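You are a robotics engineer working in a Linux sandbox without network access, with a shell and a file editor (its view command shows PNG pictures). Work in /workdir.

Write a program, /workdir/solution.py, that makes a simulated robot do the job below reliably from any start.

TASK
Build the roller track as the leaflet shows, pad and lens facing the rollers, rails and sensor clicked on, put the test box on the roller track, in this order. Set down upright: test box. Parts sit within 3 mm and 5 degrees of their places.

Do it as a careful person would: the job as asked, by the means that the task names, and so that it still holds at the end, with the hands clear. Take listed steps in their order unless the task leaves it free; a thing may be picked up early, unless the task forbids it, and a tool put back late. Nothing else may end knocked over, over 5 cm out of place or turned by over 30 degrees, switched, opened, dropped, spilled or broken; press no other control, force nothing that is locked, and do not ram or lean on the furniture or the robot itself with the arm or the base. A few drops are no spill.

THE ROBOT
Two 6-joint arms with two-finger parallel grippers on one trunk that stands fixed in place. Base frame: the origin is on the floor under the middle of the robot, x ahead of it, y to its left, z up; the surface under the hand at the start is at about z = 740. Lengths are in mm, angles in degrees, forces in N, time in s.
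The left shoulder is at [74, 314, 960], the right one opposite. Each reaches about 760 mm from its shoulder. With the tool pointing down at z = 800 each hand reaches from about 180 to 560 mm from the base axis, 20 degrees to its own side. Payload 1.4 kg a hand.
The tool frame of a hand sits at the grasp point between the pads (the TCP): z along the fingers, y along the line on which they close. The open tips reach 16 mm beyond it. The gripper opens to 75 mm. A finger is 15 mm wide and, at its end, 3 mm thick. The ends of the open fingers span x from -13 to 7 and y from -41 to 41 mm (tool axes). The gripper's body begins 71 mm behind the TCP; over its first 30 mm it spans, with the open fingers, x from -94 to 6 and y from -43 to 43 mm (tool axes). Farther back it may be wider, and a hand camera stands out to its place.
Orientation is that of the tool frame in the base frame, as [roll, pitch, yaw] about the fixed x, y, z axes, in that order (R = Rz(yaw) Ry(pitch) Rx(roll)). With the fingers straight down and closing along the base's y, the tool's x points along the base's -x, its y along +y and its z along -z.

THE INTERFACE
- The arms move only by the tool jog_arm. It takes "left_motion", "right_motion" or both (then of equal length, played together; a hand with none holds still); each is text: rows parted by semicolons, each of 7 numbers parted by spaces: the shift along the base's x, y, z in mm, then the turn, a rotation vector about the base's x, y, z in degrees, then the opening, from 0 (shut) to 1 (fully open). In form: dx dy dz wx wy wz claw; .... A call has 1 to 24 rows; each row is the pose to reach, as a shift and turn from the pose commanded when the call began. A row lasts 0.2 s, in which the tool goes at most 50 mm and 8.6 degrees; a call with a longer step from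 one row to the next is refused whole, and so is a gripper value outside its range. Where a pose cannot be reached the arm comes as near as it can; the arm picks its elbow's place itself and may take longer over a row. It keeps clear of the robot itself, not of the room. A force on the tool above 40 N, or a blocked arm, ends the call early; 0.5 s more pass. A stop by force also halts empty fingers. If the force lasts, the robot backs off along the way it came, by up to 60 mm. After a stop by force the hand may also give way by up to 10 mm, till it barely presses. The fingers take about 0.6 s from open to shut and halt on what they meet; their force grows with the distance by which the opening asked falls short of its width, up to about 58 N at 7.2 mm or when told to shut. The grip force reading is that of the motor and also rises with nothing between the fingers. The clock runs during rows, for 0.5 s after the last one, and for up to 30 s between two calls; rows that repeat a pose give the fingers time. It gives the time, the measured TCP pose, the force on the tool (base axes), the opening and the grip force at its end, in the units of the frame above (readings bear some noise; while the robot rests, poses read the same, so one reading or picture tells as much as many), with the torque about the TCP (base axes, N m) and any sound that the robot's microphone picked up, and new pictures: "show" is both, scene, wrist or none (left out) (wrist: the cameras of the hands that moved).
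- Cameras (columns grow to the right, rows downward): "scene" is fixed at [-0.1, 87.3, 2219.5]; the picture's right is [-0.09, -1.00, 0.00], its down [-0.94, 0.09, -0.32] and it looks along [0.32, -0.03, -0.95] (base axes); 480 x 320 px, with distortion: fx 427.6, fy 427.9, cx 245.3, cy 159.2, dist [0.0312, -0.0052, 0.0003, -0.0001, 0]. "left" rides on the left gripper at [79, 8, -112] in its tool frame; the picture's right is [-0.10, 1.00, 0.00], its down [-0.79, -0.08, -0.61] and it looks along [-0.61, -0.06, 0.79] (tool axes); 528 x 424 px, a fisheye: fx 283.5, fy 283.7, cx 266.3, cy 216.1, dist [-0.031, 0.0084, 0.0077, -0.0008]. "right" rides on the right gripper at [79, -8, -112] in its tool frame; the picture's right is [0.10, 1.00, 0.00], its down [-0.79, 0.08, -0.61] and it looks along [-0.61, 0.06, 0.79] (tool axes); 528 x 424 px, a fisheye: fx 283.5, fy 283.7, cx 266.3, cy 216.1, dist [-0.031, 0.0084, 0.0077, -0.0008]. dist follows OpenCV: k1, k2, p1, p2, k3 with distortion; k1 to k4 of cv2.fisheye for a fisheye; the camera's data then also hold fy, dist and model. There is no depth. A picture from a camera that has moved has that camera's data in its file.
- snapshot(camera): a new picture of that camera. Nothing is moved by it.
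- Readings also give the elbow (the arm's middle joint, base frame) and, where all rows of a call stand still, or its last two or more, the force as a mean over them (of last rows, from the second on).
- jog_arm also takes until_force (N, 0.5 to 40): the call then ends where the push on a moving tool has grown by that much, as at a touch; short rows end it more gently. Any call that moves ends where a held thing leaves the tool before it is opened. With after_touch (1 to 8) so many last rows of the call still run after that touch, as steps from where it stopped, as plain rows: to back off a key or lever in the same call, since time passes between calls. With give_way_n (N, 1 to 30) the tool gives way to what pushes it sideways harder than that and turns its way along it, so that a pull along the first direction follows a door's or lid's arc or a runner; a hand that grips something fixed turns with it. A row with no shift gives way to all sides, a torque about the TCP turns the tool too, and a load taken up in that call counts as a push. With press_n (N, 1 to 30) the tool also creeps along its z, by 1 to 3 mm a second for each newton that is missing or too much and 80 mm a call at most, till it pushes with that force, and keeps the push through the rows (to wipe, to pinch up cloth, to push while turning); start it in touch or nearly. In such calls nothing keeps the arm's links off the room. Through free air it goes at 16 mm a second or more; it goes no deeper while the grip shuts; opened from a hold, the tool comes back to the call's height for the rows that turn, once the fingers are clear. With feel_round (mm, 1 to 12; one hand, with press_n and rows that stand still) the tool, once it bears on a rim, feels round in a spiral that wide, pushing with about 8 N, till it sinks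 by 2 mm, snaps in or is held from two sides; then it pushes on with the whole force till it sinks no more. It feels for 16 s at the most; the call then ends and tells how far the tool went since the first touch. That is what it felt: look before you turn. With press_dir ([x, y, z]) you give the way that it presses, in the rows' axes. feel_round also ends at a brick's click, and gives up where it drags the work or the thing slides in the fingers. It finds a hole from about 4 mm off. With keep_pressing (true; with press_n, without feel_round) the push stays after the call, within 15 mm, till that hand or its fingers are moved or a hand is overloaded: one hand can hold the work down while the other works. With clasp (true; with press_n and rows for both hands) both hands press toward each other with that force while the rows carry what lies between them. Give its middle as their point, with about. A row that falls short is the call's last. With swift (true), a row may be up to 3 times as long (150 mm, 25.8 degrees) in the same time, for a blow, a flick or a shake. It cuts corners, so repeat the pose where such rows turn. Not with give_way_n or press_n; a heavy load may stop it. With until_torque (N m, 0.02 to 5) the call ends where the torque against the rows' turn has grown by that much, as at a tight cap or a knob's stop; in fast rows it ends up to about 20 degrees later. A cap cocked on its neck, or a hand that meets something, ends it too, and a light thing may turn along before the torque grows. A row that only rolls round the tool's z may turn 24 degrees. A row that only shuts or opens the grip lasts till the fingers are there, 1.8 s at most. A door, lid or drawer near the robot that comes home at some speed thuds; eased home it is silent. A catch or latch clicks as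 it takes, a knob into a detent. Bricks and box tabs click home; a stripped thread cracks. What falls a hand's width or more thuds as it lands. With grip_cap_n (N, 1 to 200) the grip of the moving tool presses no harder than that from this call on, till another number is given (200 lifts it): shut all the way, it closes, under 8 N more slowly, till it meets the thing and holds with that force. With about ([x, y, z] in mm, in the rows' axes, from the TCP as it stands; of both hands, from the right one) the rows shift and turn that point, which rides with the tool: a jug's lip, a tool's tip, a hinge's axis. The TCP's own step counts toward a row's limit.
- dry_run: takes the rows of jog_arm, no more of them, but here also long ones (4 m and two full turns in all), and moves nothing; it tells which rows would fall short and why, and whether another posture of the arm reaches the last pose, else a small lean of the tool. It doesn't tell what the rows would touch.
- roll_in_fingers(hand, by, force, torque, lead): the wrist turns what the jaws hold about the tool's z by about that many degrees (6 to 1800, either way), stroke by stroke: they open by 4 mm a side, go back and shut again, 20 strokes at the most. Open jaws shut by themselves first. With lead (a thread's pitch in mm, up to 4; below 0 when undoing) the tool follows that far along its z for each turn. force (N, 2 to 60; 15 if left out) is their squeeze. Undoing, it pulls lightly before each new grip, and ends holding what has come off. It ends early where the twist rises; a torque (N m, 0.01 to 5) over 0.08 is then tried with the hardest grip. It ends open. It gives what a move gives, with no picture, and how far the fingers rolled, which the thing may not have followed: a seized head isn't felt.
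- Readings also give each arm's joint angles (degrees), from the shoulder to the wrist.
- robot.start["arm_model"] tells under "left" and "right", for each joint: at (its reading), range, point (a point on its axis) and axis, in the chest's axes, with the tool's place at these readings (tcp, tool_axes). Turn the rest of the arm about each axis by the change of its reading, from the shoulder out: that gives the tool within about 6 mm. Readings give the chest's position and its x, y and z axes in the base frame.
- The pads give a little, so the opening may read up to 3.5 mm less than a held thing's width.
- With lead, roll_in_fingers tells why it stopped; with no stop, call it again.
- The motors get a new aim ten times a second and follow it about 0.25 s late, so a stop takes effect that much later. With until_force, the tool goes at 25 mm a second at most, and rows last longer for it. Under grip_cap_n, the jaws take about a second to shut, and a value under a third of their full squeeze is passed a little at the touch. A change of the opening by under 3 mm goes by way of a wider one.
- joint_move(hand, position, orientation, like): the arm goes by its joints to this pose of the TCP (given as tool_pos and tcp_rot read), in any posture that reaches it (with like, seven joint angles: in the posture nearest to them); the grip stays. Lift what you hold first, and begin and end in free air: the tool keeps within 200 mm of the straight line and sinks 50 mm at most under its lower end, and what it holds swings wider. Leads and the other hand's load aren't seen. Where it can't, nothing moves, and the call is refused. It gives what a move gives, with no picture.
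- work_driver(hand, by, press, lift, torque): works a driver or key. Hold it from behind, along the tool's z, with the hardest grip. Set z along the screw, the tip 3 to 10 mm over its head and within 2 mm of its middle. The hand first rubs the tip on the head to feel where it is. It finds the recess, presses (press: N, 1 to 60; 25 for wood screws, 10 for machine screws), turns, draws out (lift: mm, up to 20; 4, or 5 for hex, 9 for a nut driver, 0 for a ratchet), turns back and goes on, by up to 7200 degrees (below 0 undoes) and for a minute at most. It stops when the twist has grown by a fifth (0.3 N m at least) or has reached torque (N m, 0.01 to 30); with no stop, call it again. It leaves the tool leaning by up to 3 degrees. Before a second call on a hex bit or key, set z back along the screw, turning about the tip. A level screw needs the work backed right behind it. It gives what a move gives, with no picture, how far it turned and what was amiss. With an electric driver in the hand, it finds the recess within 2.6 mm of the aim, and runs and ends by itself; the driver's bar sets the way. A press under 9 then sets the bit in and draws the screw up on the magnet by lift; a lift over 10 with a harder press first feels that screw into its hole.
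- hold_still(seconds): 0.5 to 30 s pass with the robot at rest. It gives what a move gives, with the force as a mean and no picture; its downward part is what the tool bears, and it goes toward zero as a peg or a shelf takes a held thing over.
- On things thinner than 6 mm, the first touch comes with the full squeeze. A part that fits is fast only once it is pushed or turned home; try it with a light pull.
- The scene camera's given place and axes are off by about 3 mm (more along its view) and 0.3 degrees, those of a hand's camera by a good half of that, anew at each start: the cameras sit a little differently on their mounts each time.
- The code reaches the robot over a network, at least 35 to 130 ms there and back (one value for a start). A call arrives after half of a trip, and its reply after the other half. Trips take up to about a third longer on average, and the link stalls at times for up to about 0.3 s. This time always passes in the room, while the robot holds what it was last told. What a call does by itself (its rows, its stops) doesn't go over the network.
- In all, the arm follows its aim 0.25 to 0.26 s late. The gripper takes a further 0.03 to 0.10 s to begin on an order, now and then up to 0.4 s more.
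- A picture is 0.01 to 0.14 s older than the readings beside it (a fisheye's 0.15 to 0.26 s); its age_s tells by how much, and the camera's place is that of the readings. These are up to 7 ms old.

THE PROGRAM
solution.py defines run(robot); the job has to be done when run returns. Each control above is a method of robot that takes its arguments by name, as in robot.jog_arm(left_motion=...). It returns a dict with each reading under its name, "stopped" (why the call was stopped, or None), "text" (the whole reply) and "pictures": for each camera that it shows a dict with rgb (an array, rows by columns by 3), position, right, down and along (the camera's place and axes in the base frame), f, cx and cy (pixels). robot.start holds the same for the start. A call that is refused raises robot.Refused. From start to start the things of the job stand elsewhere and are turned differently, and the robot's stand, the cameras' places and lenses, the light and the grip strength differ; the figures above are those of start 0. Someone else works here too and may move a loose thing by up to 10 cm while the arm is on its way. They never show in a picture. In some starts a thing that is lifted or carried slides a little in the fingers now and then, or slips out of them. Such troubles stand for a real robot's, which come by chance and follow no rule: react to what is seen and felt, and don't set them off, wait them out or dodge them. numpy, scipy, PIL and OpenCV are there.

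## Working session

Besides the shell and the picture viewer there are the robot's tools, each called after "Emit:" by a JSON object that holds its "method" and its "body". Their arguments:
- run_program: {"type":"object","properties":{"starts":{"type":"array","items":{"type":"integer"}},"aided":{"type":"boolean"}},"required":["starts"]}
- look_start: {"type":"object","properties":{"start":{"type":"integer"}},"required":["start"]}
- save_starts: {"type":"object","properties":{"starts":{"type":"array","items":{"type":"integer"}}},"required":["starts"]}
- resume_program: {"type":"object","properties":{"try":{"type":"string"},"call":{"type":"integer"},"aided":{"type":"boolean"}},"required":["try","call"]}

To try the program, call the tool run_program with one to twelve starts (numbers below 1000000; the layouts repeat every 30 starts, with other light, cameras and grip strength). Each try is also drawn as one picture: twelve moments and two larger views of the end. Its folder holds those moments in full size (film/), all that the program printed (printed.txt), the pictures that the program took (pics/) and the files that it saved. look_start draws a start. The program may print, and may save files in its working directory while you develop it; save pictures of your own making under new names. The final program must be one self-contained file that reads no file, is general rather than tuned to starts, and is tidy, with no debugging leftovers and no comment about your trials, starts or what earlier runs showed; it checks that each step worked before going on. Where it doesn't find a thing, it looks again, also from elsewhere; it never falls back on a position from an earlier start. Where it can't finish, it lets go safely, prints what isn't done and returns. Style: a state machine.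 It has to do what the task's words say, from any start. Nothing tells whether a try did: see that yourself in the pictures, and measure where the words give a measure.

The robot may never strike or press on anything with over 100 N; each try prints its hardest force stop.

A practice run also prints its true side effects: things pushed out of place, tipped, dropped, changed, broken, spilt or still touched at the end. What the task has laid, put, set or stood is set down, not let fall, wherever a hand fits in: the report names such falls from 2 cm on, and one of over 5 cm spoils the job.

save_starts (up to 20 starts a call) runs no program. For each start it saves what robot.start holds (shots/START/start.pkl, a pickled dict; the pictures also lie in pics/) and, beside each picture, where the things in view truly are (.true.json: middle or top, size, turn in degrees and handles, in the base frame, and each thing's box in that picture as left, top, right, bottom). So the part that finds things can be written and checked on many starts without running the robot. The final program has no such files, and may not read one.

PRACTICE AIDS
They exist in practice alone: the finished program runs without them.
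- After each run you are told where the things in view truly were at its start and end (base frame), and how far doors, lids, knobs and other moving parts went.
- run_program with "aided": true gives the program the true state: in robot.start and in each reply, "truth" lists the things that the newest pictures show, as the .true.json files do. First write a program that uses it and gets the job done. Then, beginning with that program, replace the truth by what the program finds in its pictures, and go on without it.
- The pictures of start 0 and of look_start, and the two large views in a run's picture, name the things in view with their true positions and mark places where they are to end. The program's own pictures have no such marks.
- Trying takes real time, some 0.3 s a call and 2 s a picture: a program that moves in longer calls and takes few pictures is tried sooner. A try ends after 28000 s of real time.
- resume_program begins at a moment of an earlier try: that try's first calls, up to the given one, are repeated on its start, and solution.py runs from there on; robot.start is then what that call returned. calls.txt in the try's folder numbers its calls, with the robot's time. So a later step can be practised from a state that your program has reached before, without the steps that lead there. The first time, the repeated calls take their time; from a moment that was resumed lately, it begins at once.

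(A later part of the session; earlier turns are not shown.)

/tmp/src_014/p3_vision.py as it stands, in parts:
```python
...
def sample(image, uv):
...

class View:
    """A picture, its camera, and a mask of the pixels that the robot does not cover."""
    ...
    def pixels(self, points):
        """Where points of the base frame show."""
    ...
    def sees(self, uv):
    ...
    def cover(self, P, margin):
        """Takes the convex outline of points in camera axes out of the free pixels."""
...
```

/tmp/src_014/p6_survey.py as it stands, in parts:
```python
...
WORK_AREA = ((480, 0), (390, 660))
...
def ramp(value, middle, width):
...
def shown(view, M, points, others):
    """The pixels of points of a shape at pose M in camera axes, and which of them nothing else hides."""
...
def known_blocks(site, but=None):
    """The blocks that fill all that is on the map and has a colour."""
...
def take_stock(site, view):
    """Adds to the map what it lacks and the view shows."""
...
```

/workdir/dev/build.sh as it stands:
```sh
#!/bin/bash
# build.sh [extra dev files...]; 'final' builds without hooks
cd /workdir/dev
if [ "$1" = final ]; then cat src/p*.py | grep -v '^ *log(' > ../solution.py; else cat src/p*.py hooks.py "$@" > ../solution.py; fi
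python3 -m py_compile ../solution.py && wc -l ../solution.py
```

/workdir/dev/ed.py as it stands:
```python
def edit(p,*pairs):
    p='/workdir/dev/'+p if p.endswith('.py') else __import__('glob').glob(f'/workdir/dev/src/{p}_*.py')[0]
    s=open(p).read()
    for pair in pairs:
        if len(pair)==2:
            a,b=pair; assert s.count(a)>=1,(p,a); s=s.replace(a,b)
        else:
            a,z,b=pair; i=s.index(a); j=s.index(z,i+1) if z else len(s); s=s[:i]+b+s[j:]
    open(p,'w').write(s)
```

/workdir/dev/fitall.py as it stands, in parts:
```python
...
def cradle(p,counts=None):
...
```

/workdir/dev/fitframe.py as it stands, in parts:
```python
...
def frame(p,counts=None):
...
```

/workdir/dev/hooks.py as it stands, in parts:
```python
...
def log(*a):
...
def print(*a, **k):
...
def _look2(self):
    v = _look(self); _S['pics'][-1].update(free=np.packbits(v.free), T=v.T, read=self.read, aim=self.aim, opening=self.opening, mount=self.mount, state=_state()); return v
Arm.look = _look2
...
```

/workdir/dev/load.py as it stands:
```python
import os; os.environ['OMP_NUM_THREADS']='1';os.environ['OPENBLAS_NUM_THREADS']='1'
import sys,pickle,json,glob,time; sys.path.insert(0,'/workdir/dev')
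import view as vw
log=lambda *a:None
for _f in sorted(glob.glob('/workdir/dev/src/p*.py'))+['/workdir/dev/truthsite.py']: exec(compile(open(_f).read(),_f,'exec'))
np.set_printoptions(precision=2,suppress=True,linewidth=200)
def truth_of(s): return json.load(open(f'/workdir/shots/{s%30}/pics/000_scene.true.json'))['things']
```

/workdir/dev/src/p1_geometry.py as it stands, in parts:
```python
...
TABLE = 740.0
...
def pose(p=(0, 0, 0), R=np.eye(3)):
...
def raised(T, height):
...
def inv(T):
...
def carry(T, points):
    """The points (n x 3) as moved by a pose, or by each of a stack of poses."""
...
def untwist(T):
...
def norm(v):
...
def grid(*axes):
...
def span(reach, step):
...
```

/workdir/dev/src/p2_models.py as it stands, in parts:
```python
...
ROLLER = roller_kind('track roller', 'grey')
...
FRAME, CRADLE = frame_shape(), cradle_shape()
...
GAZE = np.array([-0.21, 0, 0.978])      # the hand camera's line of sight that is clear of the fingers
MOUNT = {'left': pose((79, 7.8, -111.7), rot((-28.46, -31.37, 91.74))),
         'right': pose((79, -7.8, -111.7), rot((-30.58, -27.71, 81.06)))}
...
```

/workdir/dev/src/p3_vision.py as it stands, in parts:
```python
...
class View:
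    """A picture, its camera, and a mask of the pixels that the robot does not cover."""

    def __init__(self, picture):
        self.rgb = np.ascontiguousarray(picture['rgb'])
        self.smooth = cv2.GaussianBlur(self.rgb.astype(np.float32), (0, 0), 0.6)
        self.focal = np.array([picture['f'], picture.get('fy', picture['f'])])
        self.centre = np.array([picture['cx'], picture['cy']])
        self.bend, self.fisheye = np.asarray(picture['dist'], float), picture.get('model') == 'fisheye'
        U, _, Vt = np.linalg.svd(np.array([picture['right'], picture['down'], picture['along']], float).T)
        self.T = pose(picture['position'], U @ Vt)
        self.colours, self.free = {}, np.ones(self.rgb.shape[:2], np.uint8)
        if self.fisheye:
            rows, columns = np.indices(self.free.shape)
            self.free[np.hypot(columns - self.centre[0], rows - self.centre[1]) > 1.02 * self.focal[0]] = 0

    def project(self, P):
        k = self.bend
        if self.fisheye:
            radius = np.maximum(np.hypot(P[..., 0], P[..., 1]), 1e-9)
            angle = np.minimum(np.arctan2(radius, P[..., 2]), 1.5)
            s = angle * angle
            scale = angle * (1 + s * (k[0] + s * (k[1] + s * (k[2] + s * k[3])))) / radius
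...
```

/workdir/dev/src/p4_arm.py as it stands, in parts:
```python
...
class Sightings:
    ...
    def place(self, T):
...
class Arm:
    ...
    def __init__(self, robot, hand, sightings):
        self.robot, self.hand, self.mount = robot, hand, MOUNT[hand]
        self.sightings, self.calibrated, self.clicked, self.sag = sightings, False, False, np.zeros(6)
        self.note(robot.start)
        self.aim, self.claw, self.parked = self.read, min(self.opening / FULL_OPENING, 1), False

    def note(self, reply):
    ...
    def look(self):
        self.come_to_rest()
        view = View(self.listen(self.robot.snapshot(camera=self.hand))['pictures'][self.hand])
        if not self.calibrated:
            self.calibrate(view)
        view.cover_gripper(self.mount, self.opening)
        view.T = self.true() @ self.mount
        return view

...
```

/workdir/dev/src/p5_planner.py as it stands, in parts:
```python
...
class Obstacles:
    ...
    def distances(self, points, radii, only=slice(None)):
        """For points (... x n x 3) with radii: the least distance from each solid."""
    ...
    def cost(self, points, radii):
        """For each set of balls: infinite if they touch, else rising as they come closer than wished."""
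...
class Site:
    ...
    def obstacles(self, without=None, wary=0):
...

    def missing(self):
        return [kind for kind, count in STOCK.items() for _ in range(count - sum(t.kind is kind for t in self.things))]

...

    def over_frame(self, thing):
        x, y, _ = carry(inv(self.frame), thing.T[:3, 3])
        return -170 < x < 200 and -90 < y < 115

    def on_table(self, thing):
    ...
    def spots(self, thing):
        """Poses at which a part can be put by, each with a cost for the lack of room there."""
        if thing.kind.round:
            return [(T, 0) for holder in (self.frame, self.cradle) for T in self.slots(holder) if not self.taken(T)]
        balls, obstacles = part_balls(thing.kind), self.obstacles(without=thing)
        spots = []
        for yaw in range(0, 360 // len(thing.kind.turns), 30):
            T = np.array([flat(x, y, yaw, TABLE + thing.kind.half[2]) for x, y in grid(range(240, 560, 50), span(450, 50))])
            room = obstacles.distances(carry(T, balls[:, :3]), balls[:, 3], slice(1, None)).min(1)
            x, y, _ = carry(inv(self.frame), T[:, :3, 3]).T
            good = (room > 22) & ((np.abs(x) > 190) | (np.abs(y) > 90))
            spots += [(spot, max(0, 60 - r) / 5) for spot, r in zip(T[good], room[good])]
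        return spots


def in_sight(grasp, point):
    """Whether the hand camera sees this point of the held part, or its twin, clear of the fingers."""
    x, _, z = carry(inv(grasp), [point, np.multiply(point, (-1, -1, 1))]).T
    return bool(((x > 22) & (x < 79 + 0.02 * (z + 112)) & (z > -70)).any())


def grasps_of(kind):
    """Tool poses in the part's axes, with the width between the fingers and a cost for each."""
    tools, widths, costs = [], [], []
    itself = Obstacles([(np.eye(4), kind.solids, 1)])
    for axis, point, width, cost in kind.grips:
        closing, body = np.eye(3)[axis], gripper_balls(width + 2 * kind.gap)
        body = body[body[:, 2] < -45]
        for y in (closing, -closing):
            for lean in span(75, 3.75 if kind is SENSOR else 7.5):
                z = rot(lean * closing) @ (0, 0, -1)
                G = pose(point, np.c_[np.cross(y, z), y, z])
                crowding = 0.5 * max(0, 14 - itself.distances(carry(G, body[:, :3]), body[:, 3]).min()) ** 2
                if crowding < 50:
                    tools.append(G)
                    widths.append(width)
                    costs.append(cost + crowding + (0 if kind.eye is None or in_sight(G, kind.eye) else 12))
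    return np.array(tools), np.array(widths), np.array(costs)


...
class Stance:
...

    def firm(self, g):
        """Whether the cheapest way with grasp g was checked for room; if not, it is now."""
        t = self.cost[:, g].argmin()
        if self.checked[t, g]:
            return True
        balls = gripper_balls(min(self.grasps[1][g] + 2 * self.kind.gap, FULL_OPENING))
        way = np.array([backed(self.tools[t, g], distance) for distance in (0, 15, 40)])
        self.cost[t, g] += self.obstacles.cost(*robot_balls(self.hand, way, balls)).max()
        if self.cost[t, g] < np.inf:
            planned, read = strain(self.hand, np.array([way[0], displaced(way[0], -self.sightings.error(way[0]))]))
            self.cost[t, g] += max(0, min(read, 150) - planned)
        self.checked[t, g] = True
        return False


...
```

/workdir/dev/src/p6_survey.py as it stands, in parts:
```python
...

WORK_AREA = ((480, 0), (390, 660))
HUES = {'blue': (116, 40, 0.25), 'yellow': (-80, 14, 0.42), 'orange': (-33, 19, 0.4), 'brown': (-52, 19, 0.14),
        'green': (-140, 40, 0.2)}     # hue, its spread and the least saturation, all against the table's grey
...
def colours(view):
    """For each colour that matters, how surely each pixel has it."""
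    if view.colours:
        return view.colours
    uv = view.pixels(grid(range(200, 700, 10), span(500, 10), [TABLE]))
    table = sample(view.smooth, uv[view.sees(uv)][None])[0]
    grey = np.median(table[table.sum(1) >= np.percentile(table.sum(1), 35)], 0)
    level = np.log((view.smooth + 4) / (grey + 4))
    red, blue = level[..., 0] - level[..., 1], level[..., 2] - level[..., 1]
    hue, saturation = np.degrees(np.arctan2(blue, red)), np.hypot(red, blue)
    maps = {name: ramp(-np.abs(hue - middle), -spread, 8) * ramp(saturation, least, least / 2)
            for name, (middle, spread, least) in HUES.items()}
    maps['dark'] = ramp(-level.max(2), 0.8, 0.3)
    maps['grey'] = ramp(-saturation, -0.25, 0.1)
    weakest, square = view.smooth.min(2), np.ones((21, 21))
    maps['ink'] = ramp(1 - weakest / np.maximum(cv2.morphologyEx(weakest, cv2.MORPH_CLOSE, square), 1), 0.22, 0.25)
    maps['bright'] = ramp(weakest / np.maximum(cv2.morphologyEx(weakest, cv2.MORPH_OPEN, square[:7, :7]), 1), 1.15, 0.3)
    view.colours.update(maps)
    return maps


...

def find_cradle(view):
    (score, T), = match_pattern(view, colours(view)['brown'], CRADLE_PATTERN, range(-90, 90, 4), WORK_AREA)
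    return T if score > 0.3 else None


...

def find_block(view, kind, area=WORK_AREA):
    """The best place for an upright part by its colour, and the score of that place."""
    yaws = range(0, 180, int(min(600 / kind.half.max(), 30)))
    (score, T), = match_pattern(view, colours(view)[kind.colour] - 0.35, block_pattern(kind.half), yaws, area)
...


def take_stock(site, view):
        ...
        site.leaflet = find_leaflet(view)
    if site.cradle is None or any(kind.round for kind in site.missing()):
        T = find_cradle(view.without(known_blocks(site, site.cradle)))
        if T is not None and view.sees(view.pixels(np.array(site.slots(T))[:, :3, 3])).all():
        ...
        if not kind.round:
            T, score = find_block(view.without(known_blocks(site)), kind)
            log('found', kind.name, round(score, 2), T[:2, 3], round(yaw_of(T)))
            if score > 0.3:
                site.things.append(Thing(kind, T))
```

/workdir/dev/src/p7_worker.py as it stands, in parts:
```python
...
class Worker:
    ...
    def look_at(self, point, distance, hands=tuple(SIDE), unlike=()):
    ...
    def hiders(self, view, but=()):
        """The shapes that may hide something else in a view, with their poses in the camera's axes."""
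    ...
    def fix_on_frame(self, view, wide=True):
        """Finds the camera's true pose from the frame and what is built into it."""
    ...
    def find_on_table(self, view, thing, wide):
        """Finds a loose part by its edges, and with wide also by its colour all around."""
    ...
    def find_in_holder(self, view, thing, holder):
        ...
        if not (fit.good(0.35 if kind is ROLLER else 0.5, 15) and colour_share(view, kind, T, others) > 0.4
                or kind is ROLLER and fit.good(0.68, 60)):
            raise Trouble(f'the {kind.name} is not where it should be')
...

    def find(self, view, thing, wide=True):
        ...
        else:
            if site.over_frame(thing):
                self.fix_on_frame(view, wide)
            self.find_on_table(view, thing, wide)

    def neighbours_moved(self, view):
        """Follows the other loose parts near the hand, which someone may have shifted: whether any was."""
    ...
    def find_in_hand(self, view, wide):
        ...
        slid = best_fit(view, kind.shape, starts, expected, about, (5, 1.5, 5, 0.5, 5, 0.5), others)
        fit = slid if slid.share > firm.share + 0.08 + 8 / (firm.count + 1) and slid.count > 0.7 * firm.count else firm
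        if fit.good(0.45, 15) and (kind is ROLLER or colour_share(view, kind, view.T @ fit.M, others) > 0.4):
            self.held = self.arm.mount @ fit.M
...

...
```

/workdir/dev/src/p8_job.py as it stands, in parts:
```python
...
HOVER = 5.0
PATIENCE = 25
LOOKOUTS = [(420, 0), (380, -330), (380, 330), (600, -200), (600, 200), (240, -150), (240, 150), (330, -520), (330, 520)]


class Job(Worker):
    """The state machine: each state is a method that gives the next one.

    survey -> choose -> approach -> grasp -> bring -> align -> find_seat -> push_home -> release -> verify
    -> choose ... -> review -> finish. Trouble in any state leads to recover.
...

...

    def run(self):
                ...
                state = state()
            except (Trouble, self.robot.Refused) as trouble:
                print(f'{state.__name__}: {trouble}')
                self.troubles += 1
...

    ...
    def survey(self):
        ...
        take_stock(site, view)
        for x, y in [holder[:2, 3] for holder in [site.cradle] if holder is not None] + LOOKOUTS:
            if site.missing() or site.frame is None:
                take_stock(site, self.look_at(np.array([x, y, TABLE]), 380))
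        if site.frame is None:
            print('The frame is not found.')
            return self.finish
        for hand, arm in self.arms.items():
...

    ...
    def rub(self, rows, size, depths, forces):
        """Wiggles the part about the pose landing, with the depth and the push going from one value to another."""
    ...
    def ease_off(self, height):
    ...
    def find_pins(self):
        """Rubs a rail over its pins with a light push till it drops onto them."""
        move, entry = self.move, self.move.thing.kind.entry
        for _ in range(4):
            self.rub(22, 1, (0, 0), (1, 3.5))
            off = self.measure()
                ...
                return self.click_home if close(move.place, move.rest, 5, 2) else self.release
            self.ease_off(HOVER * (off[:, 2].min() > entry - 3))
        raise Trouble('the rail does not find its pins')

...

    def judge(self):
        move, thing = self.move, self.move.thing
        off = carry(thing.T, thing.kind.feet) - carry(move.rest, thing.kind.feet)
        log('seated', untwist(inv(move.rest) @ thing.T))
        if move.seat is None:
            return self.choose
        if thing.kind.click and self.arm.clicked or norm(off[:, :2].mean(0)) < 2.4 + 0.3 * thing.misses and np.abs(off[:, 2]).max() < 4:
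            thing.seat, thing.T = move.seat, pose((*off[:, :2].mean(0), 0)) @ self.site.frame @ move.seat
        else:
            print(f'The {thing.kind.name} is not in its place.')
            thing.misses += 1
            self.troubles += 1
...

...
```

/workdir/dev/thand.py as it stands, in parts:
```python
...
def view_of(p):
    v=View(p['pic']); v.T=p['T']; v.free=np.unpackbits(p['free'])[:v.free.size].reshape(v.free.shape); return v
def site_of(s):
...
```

View /tmp/a.png

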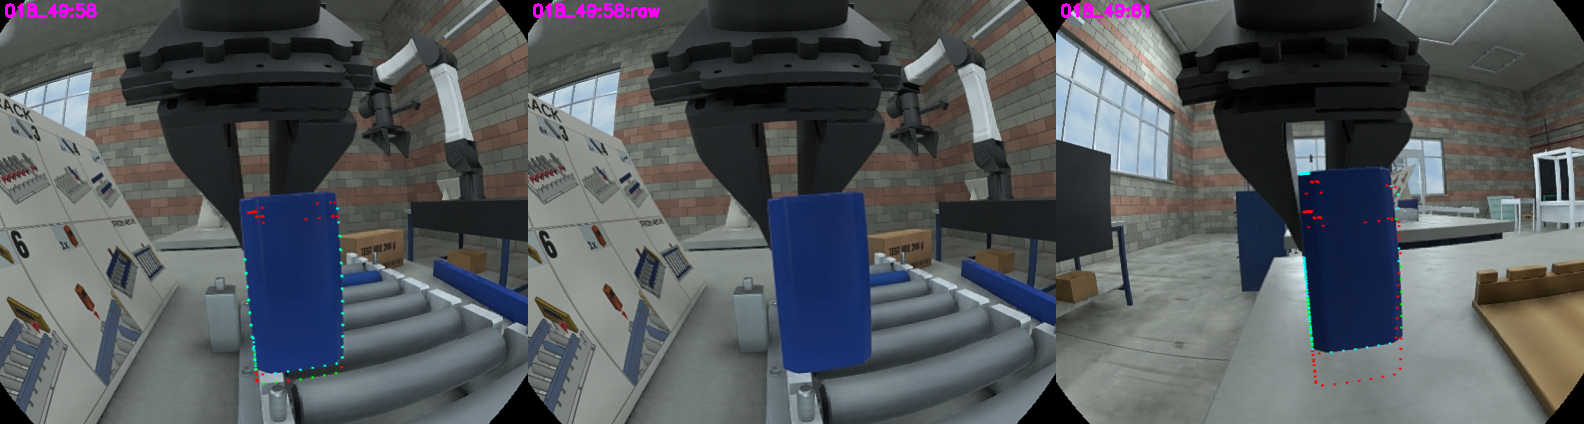

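```bash
cd /workdir/dev; cat > e.py <<'E'
from ed import edit
edit('p3',
 ('''    """A picture, its camera, and a mask of the pixels that the robot does not cover."""

    def __init__(self, picture):''','''    """A picture, its camera, a mask of the pixels that the robot does not cover, and how the table's grey shows."""

    def __init__(self, picture, grey=None):'''),
 ('''> 1.02 * self.focal[0]] = 0
''','''> 1.02 * self.focal[0]] = 0
        self.grey = self.table_grey() if grey is None else grey

    def table_grey(self):
        uv = self.pixels(grid(range(200, 700, 10), span(500, 10), [TABLE]))
        table = sample(self.smooth, uv[self.sees(uv)][None])[0]
        return np.median(table[table.sum(1) >= np.percentile(table.sum(1), 35)], 0)
'''))
edit('p4',
 ("        self.note(robot.start)\n","        self.grey = View(robot.start['pictures'][hand]).grey\n        self.note(robot.start)\n"),
 ("['pictures'][self.hand])","['pictures'][self.hand], self.grey)"))
edit('p6',
 ("    uv = view.pixels(grid(range(200, 700, 10)","    red, blue","    level = np.log((view.smooth + 4) / (view.grey + 4))\n"),
 ("ramp(-level.max(2), 0.8, 0.3)","ramp(-level.max(2), 0.95, 0.3)"),
 ("WORK_AREA = ((480, 0), (390, 660))\n",""),
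 ("def find_cradle(view):","def find_cradle(view, area):"),
 ("range(-90, 90, 4), WORK_AREA)","range(-90, 90, 4), area)"),
 ("def find_block(view, kind, area=WORK_AREA):","def find_block(view, kind, area):"),
 ("    if site.cradle is None or any(kind.round","    if site.frame is None:\n        return\n    if site.cradle is None or any(kind.round"),
 ("known_blocks(site, site.cradle)))","known_blocks(site, site.cradle)), site.work_area())"),
 ("known_blocks(site)), kind)","known_blocks(site)), kind, site.work_area())"),
 ("            if score > 0.3:\n","            if score > 0.36:\n"))
edit('p5',
 ('''    def missing(self):''','''    def work_area(self):
        """The middle and the reach of the table's top around the frame."""
        return self.frame[:2, 3] + (50, 0), np.array([290, 620])

    def missing(self):'''),
 ('''    def over_frame(self, thing):
        x, y, _ = carry(inv(self.frame), thing.T[:3, 3])
        return -170 < x < 200 and -90 < y < 115
''','''    def over_frame(self, thing, margin=0):
        x, y, _ = carry(inv(self.frame), thing.T[:3, 3])
        return abs(x - 15) < 185 + margin and abs(y - 12) < 103 + margin
'''),
 ('''        spots = []
''','''        (middle, reach), spots = self.work_area(), []
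'''),
 ("for x, y in grid(range(240, 560, 50), span(450, 50))])","for x, y in middle + grid(range(-250, 101, 50), span(450, 50))])"),
 ('''            good = (room > 22) & ((np.abs(x) > 190) | (np.abs(y) > 90))
''','''            within = (np.abs(carry(T, balls[:, :3])[..., :2] - middle) < reach - 15).all((1, 2))
            good = within & (room > 22) & ((np.abs(x) > 190) | (np.abs(y) > 90))
'''),
 ("def in_sight(grasp, point):","def grasps_of(kind):",'''def blindness(kind, grasp):
    """The cost of a grasp in which the hand camera looks at the part end on, or has the fingers before its eye."""
    if kind.eye is None:
        return 0
    x, _, z = carry(inv(grasp), [kind.eye, np.multiply(kind.eye, (-1, -1, 1))]).T
    clear = ((x > 22) & (x < 79 + 0.02 * (z + 112)) & (z > -70)).any()
    return 12 * (not clear) + max(0, kind.half[2] + 40 - carry(grasp, CAMERA_PLACE)[2])


'''),
 ("(0 if kind.eye is None or in_sight(G, kind.eye) else 12)","blindness(kind, G)"),
 ('''            self.cost[t, g] += max(0, min(read, 150) - planned)
''','''            self.cost[t, g] += max(0, min(read, 150) - planned) + 25 * self.screened(way[2])
'''),
 ('''    def firm(self, g):''','''    def screened(self, tool):
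        """Whether something stands between the hand camera and the top of the part."""
        line = np.linspace(raised(self.T, self.kind.half[2])[:3, 3], carry(tool, CAMERA_PLACE), 20)
        return self.obstacles.distances(line[1:], 0).min() < 1

    def firm(self, g):'''))
edit('p2',("MOUNT = {","CAMERA_PLACE = np.array([79, 0, -112])\nMOUNT = {"))
edit('p7',
 ('''        else:
            if site.over_frame(thing):
                self.fix_on_frame(view, wide)
            self.find_on_table(view, thing, wide)
''','''        elif site.over_frame(thing, 80) and thing.facing_known and self.hidden(view, thing):
            self.fix_on_frame(view, wide)
        else:
            if site.over_frame(thing, 80):
                with suppress(Trouble):
                    self.fix_on_frame(view, wide)
            self.find_on_table(view, thing, wide)

    def hidden(self, view, thing):
        others = self.hiders(view, [thing]) + [(FRAME, inv(view.T) @ self.site.frame)]
        return shown(view, inv(view.T) @ thing.T, thing.kind.skin, others)[1].mean() < 0.22
'''),
 ("kind is ROLLER and fit.good(0.68, 60)","kind is ROLLER and fit.good(0.62, 60)"),
 ("        fit = slid if slid.share","        if fit.good(0.45","""        better = slid.share > firm.share + 0.08 + 8 / (firm.count + 1)
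        fit = slid if better and (slid.count > 0.7 * firm.count or not firm.good(0.45, 15)) else firm
"""))
edit('p8',
 ("LOOKOUTS = ","\n\n\nclass Job","LOOKOUTS = [(-220, 0), (-100, -330), (-100, 330), (-40, 0), (100, -200), (100, 200), (-220, -250), (-220, 250), (-140, -500), (-140, 500)]"),
 ("except (Trouble, self.robot.Refused) as trouble:\n","except Exception as trouble:    # besides Trouble: a refused call, or a sum that fails on an odd picture\n                log(type(trouble) is not Trouble and traceback.format_exc())\n"),
 ("        for x, y in [holder[:2, 3] for holder","        if site.frame is None:\n            print","""        middle = np.array([500, 0]) if site.frame is None else site.work_area()[0]
        places = list(middle + LOOKOUTS)
        if site.cradle is not None and any(kind.round for kind in site.missing()):
            places.insert(0, site.cradle[:2, 3])
        for x, y in places:
            if site.missing():
                with suppress(Trouble):
                    take_stock(site, self.look_at(np.array([x, y, TABLE]), 380))
"""),
 ("        move, entry = self.move, self.move.thing.kind.entry\n        for _ in range(4):\n            self.rub(22, 1, (0, 0), (1, 3.5))",
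  "        move, entry, depth = self.move, self.move.thing.kind.entry, 0\n        for _ in range(5):\n            self.rub(22, 1, (depth, depth), (1, 3.5))"),
 ("            self.ease_off(HOVER * (off[:, 2].min() > entry - 3))\n","            depth = max(entry - off[:, 2].mean(), 1) if off[:, 2].min() < entry - 3 else 0\n            self.ease_off(-depth or HOVER)\n"),
 ("    def judge(self):","        else:\n            print(f'The {thing.kind.name} is not in",'''    def judge(self):
        move, thing, kind = self.move, self.move.thing, self.move.thing.kind
        off = untwist(inv(move.rest) @ thing.T)
        height = np.abs(carry(thing.T, kind.feet) - carry(move.rest, kind.feet))[:, 2].max()
        log('seated', off)
        if move.seat is None:
            return self.choose
        placed = height < 4 and abs(off[5]) < 4 and norm(off[:2]) < 4.5 and norm(off[:2] * kind.play) < 2.4 + 0.3 * thing.misses
        if placed or kind.click and self.arm.clicked:
            thing.seat, thing.T = move.seat, self.site.frame @ move.seat @ pose((*(off[:2] @ (inv(self.site.frame) @ move.rest)[:2, :2].T), 0))
'''))
E
python3 e.py; sed -n '/def judge/,/return self.choose$/p' src/p8_job.py | head -5; grep -n "facing_known" src/*.py | cut -c1-140
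```

```text
    def judge(self):
        move, thing, kind = self.move, self.move.thing, self.move.thing.kind
        off = untwist(inv(move.rest) @ thing.T)
        height = np.abs(carry(thing.T, kind.feet) - carry(move.rest, kind.feet))[:, 2].max()
        log('seated', off)
src/p5_planner.py:18:        self.facing_known, self.misses = not kind.mark, 0
src/p7_worker.py:112:                   + 0.3 * (thing.facing_known and close(T, thing.T, 20, 20)) for T, fit in zip(poses, fits)]
src/p7_worker.py:114:        thing.facing_known = np.diff(sorted(ratings))[-1] > 0.25
src/p7_worker.py:142:        elif site.over_frame(thing, 80) and thing.facing_known and self.hidden(view, thing):
src/p7_worker.py:163:                    thing.T, thing.facing_known, moved = T, not thing.kind.mark, True
src/p8_job.py:71:        if not all(thing.facing_known for thing in loose):
src/p8_job.py:89:        thing, rays = next(thing for thing in self.site.things if not thing.facing_known), []
src/p8_job.py:91:        while not thing.facing_known:
src/p8_job.py:110:        return self.move.thing.facing_known and close(planned, self.move.thing.T @ self.move.pick, 14, 6)
```

```bash
cd /workdir/dev; cat > e.py <<'E'
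from ed import edit
edit('p8',
 ("            thing.seat, thing.T = move.seat, self.site.frame @","        else:\n            print(f'The {thing.kind.name} is not in","""            shift = np.zeros(3) if kind.click else move.rest[:3, :2] @ off[:2]
            thing.seat, thing.T = move.seat, pose(shift) @ self.site.frame @ move.seat
"""),
 ("print(f'The {thing.kind.name} is not in its place.')","print(f'The {kind.name} is not in its place.')"))
edit('hooks.py',("update(free=np.packbits(v.free),","update(free=np.packbits(v.free), grey=v.grey,"))
edit('thand.py',("v=View(p['pic']); v.T","v=View(p['pic'],p.get('grey',np.array([160,160,160.]))); v.T"))
edit('pp.py',("v=View(p['pic'])","v=View(p['pic'],p.get('grey',None if p['cam']=='scene' else np.array([160,160,160.])))"))
edit('p8',("log(type(trouble) is not Trouble and traceback.format_exc())","log(*[traceback.format_exc()] * (type(trouble) is not Trouble))"))
E
python3 e.py; (python3 tplan.py $(seq 0 14) > /tmp/p1.txt 2>&1 &  python3 tplan.py $(seq 15 29) > /tmp/p2.txt 2>&1; wait); cat /tmp/p1.txt /tmp/p2.txt
```

```text
0 12 14s raiR44(38/38) raiR5(15/15) stoR2(15/15) senR39(46t11/45) boxR33(45/45)
1 12 7s brkL14(23/24t8) raiR10(23/23) raiR19(13t11/8) stoR8(23/23) senR8(23/23) boxR2(15/15)
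2 13 15s raiL240(45/46t12) raiL1(8/8) stoR56(61t11/60) senR>70(11/11) senL37(49/49) boxL36(46t11/45)
3 12 3s raiR15(19t11/15) raiL7(8/8) stoR2(15/15) senR13(15/15) boxR2(0/0)
4 14 20s senR>33(0/0) raiR10(15/15) raiR21(11t11/0) stoR>34(8/8) stoR0(0/0) senR1(8/8) boxR0(0/0)
5 13 10s brkR16(31t8/30) raiR4(15/15) raiR1(0/0) stoR>36(8/8) stoR2(0/0) senR13(34/34) boxR1(8/8)
6 13 6s stoR>37(0/0) raiR4(15/15) raiR1(0/0) stoR4(8/8) senR10(26/26) boxR1(8/8)
7 14 13s senL>55(11/11) raiL26(23/23) raiL1(0/0) stoR>40(15/15) stoR4(15/15) senL20(38/38) boxR38(45/45)
8 12 5s brkL14(23/24t8) raiR10(23/23) raiR16(15/15) stoR0(0/0) senR6(23/23) boxR2(15/15)
9 12 18s raiR11(23/23) raiR57(37t22/30) stoR5(0/0) senR16(23/23) boxR1(8/8)
10 13 17s raiL27(23/23) raiL7(15/15) stoR4(15/15) senL>110(43t22/38) senL19(38/38) boxR37(45/45)
11 13 6s stoR>51(19t11/15) raiL46(30/30) raiL1(8/8) stoR0(8/8) senR26(38/38) boxR16(38/38)
12 12 2s raiR2(7/8) raiR6(15/15) stoR0(0/0) senR27(35t11/34) boxR0(8/8)
13 12 3s brkL25(38t8/38t8) raiR33(30/30) raiR1(0/0) stoR16(19t11/15) senR26(35t11/34) boxR10(30/30)
14 12 2s raiL12(23/23) raiL6(15/15) stoR2(15/15) senR21(28t11/26) boxR5(23/23)
15 14 15s stoR>42(23/23) raiL37(30/30) raiL13(23/23) stoR0(8/8) senR>58(8/7) senR18(38/38) boxR17(38/38)
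16 14 16s senR>104(40t11/38) raiR43(30/30) raiR1(8/8) stoR>36(0/0) stoR4(8/8) senR26(38/38) boxR16(37/38)
17 13 9s senR>52(11/11) rolL18(23/23) brkL22(38/38t8) raiR35(30/30) raiL3(15/15) stoR0(8/8) senR13(34/34) boxR11(30/30)
18 13 13s senR>41(4/4) brkL14(23/24t8) raiR8(23/23) raiL19(23/23) stoR6(8/8) senR6(23/23) boxR6(23/23)
19 12 6s raiL47(30/30) raiR6(15/15) stoR0(8/8) senR19(38/38) boxR24(30/30)
20 13 12s raiL7(15/15) raiL17(19t11/15) stoR>33(0/0) stoR0(8/8) senR30(30/30) boxR10(30/30)
21 13 10s senL>56(8/8) raiL28(23/23) raiL1(0/0) stoR4(15/15) senL22(38/38) boxR37(45/45)
22 12 6s raiR2(8/8) raiR2(0/0) stoR0(0/0) senR24(23/23) boxR0(8/8)
23 12 12s brkL14(22/24t8) raiR8(23/23) raiL30(32t11/30) stoR31(11t11/0) senR32(19t11/15) boxR2(15/15)
24 12 24s brkR16(24t8/23) raiR5(0/0) raiR21(15/15) stoR0(0/0) senR32(11t11/0) boxR0(0/0)
25 13 8s senR>72(13t11/8) raiL31(23/23) raiL7(15/15) stoR2(15/15) senL26(45/45) boxR26(45/45)
26 13 7s senR>49(4/4) brkL14(23/24t8) raiR9(23/23) raiR1(0/0) stoR0(0/0) senR6(23/23) boxR9(8/8)
27 12 6s brkL14(23/24t8) raiR8(23/23) raiR6(15/15) stoR0(0/0) senR36(23t11/19) boxR2(15/15)
28 14 5s senL>51(0/0) raiL8(15/15) raiR1(8/8) stoR>32(0/0) stoR0(8/8) senL16(38/38) boxR10(30/30)
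29 12 14s raiL5(8/8) raiL65(22t22/0) stoR0(0/0) senR56(34t11/34) boxL11(11t11/0)
```

```bash
cd /workdir/dev; ./build.sh
```

```text
2092 ../solution.py
```

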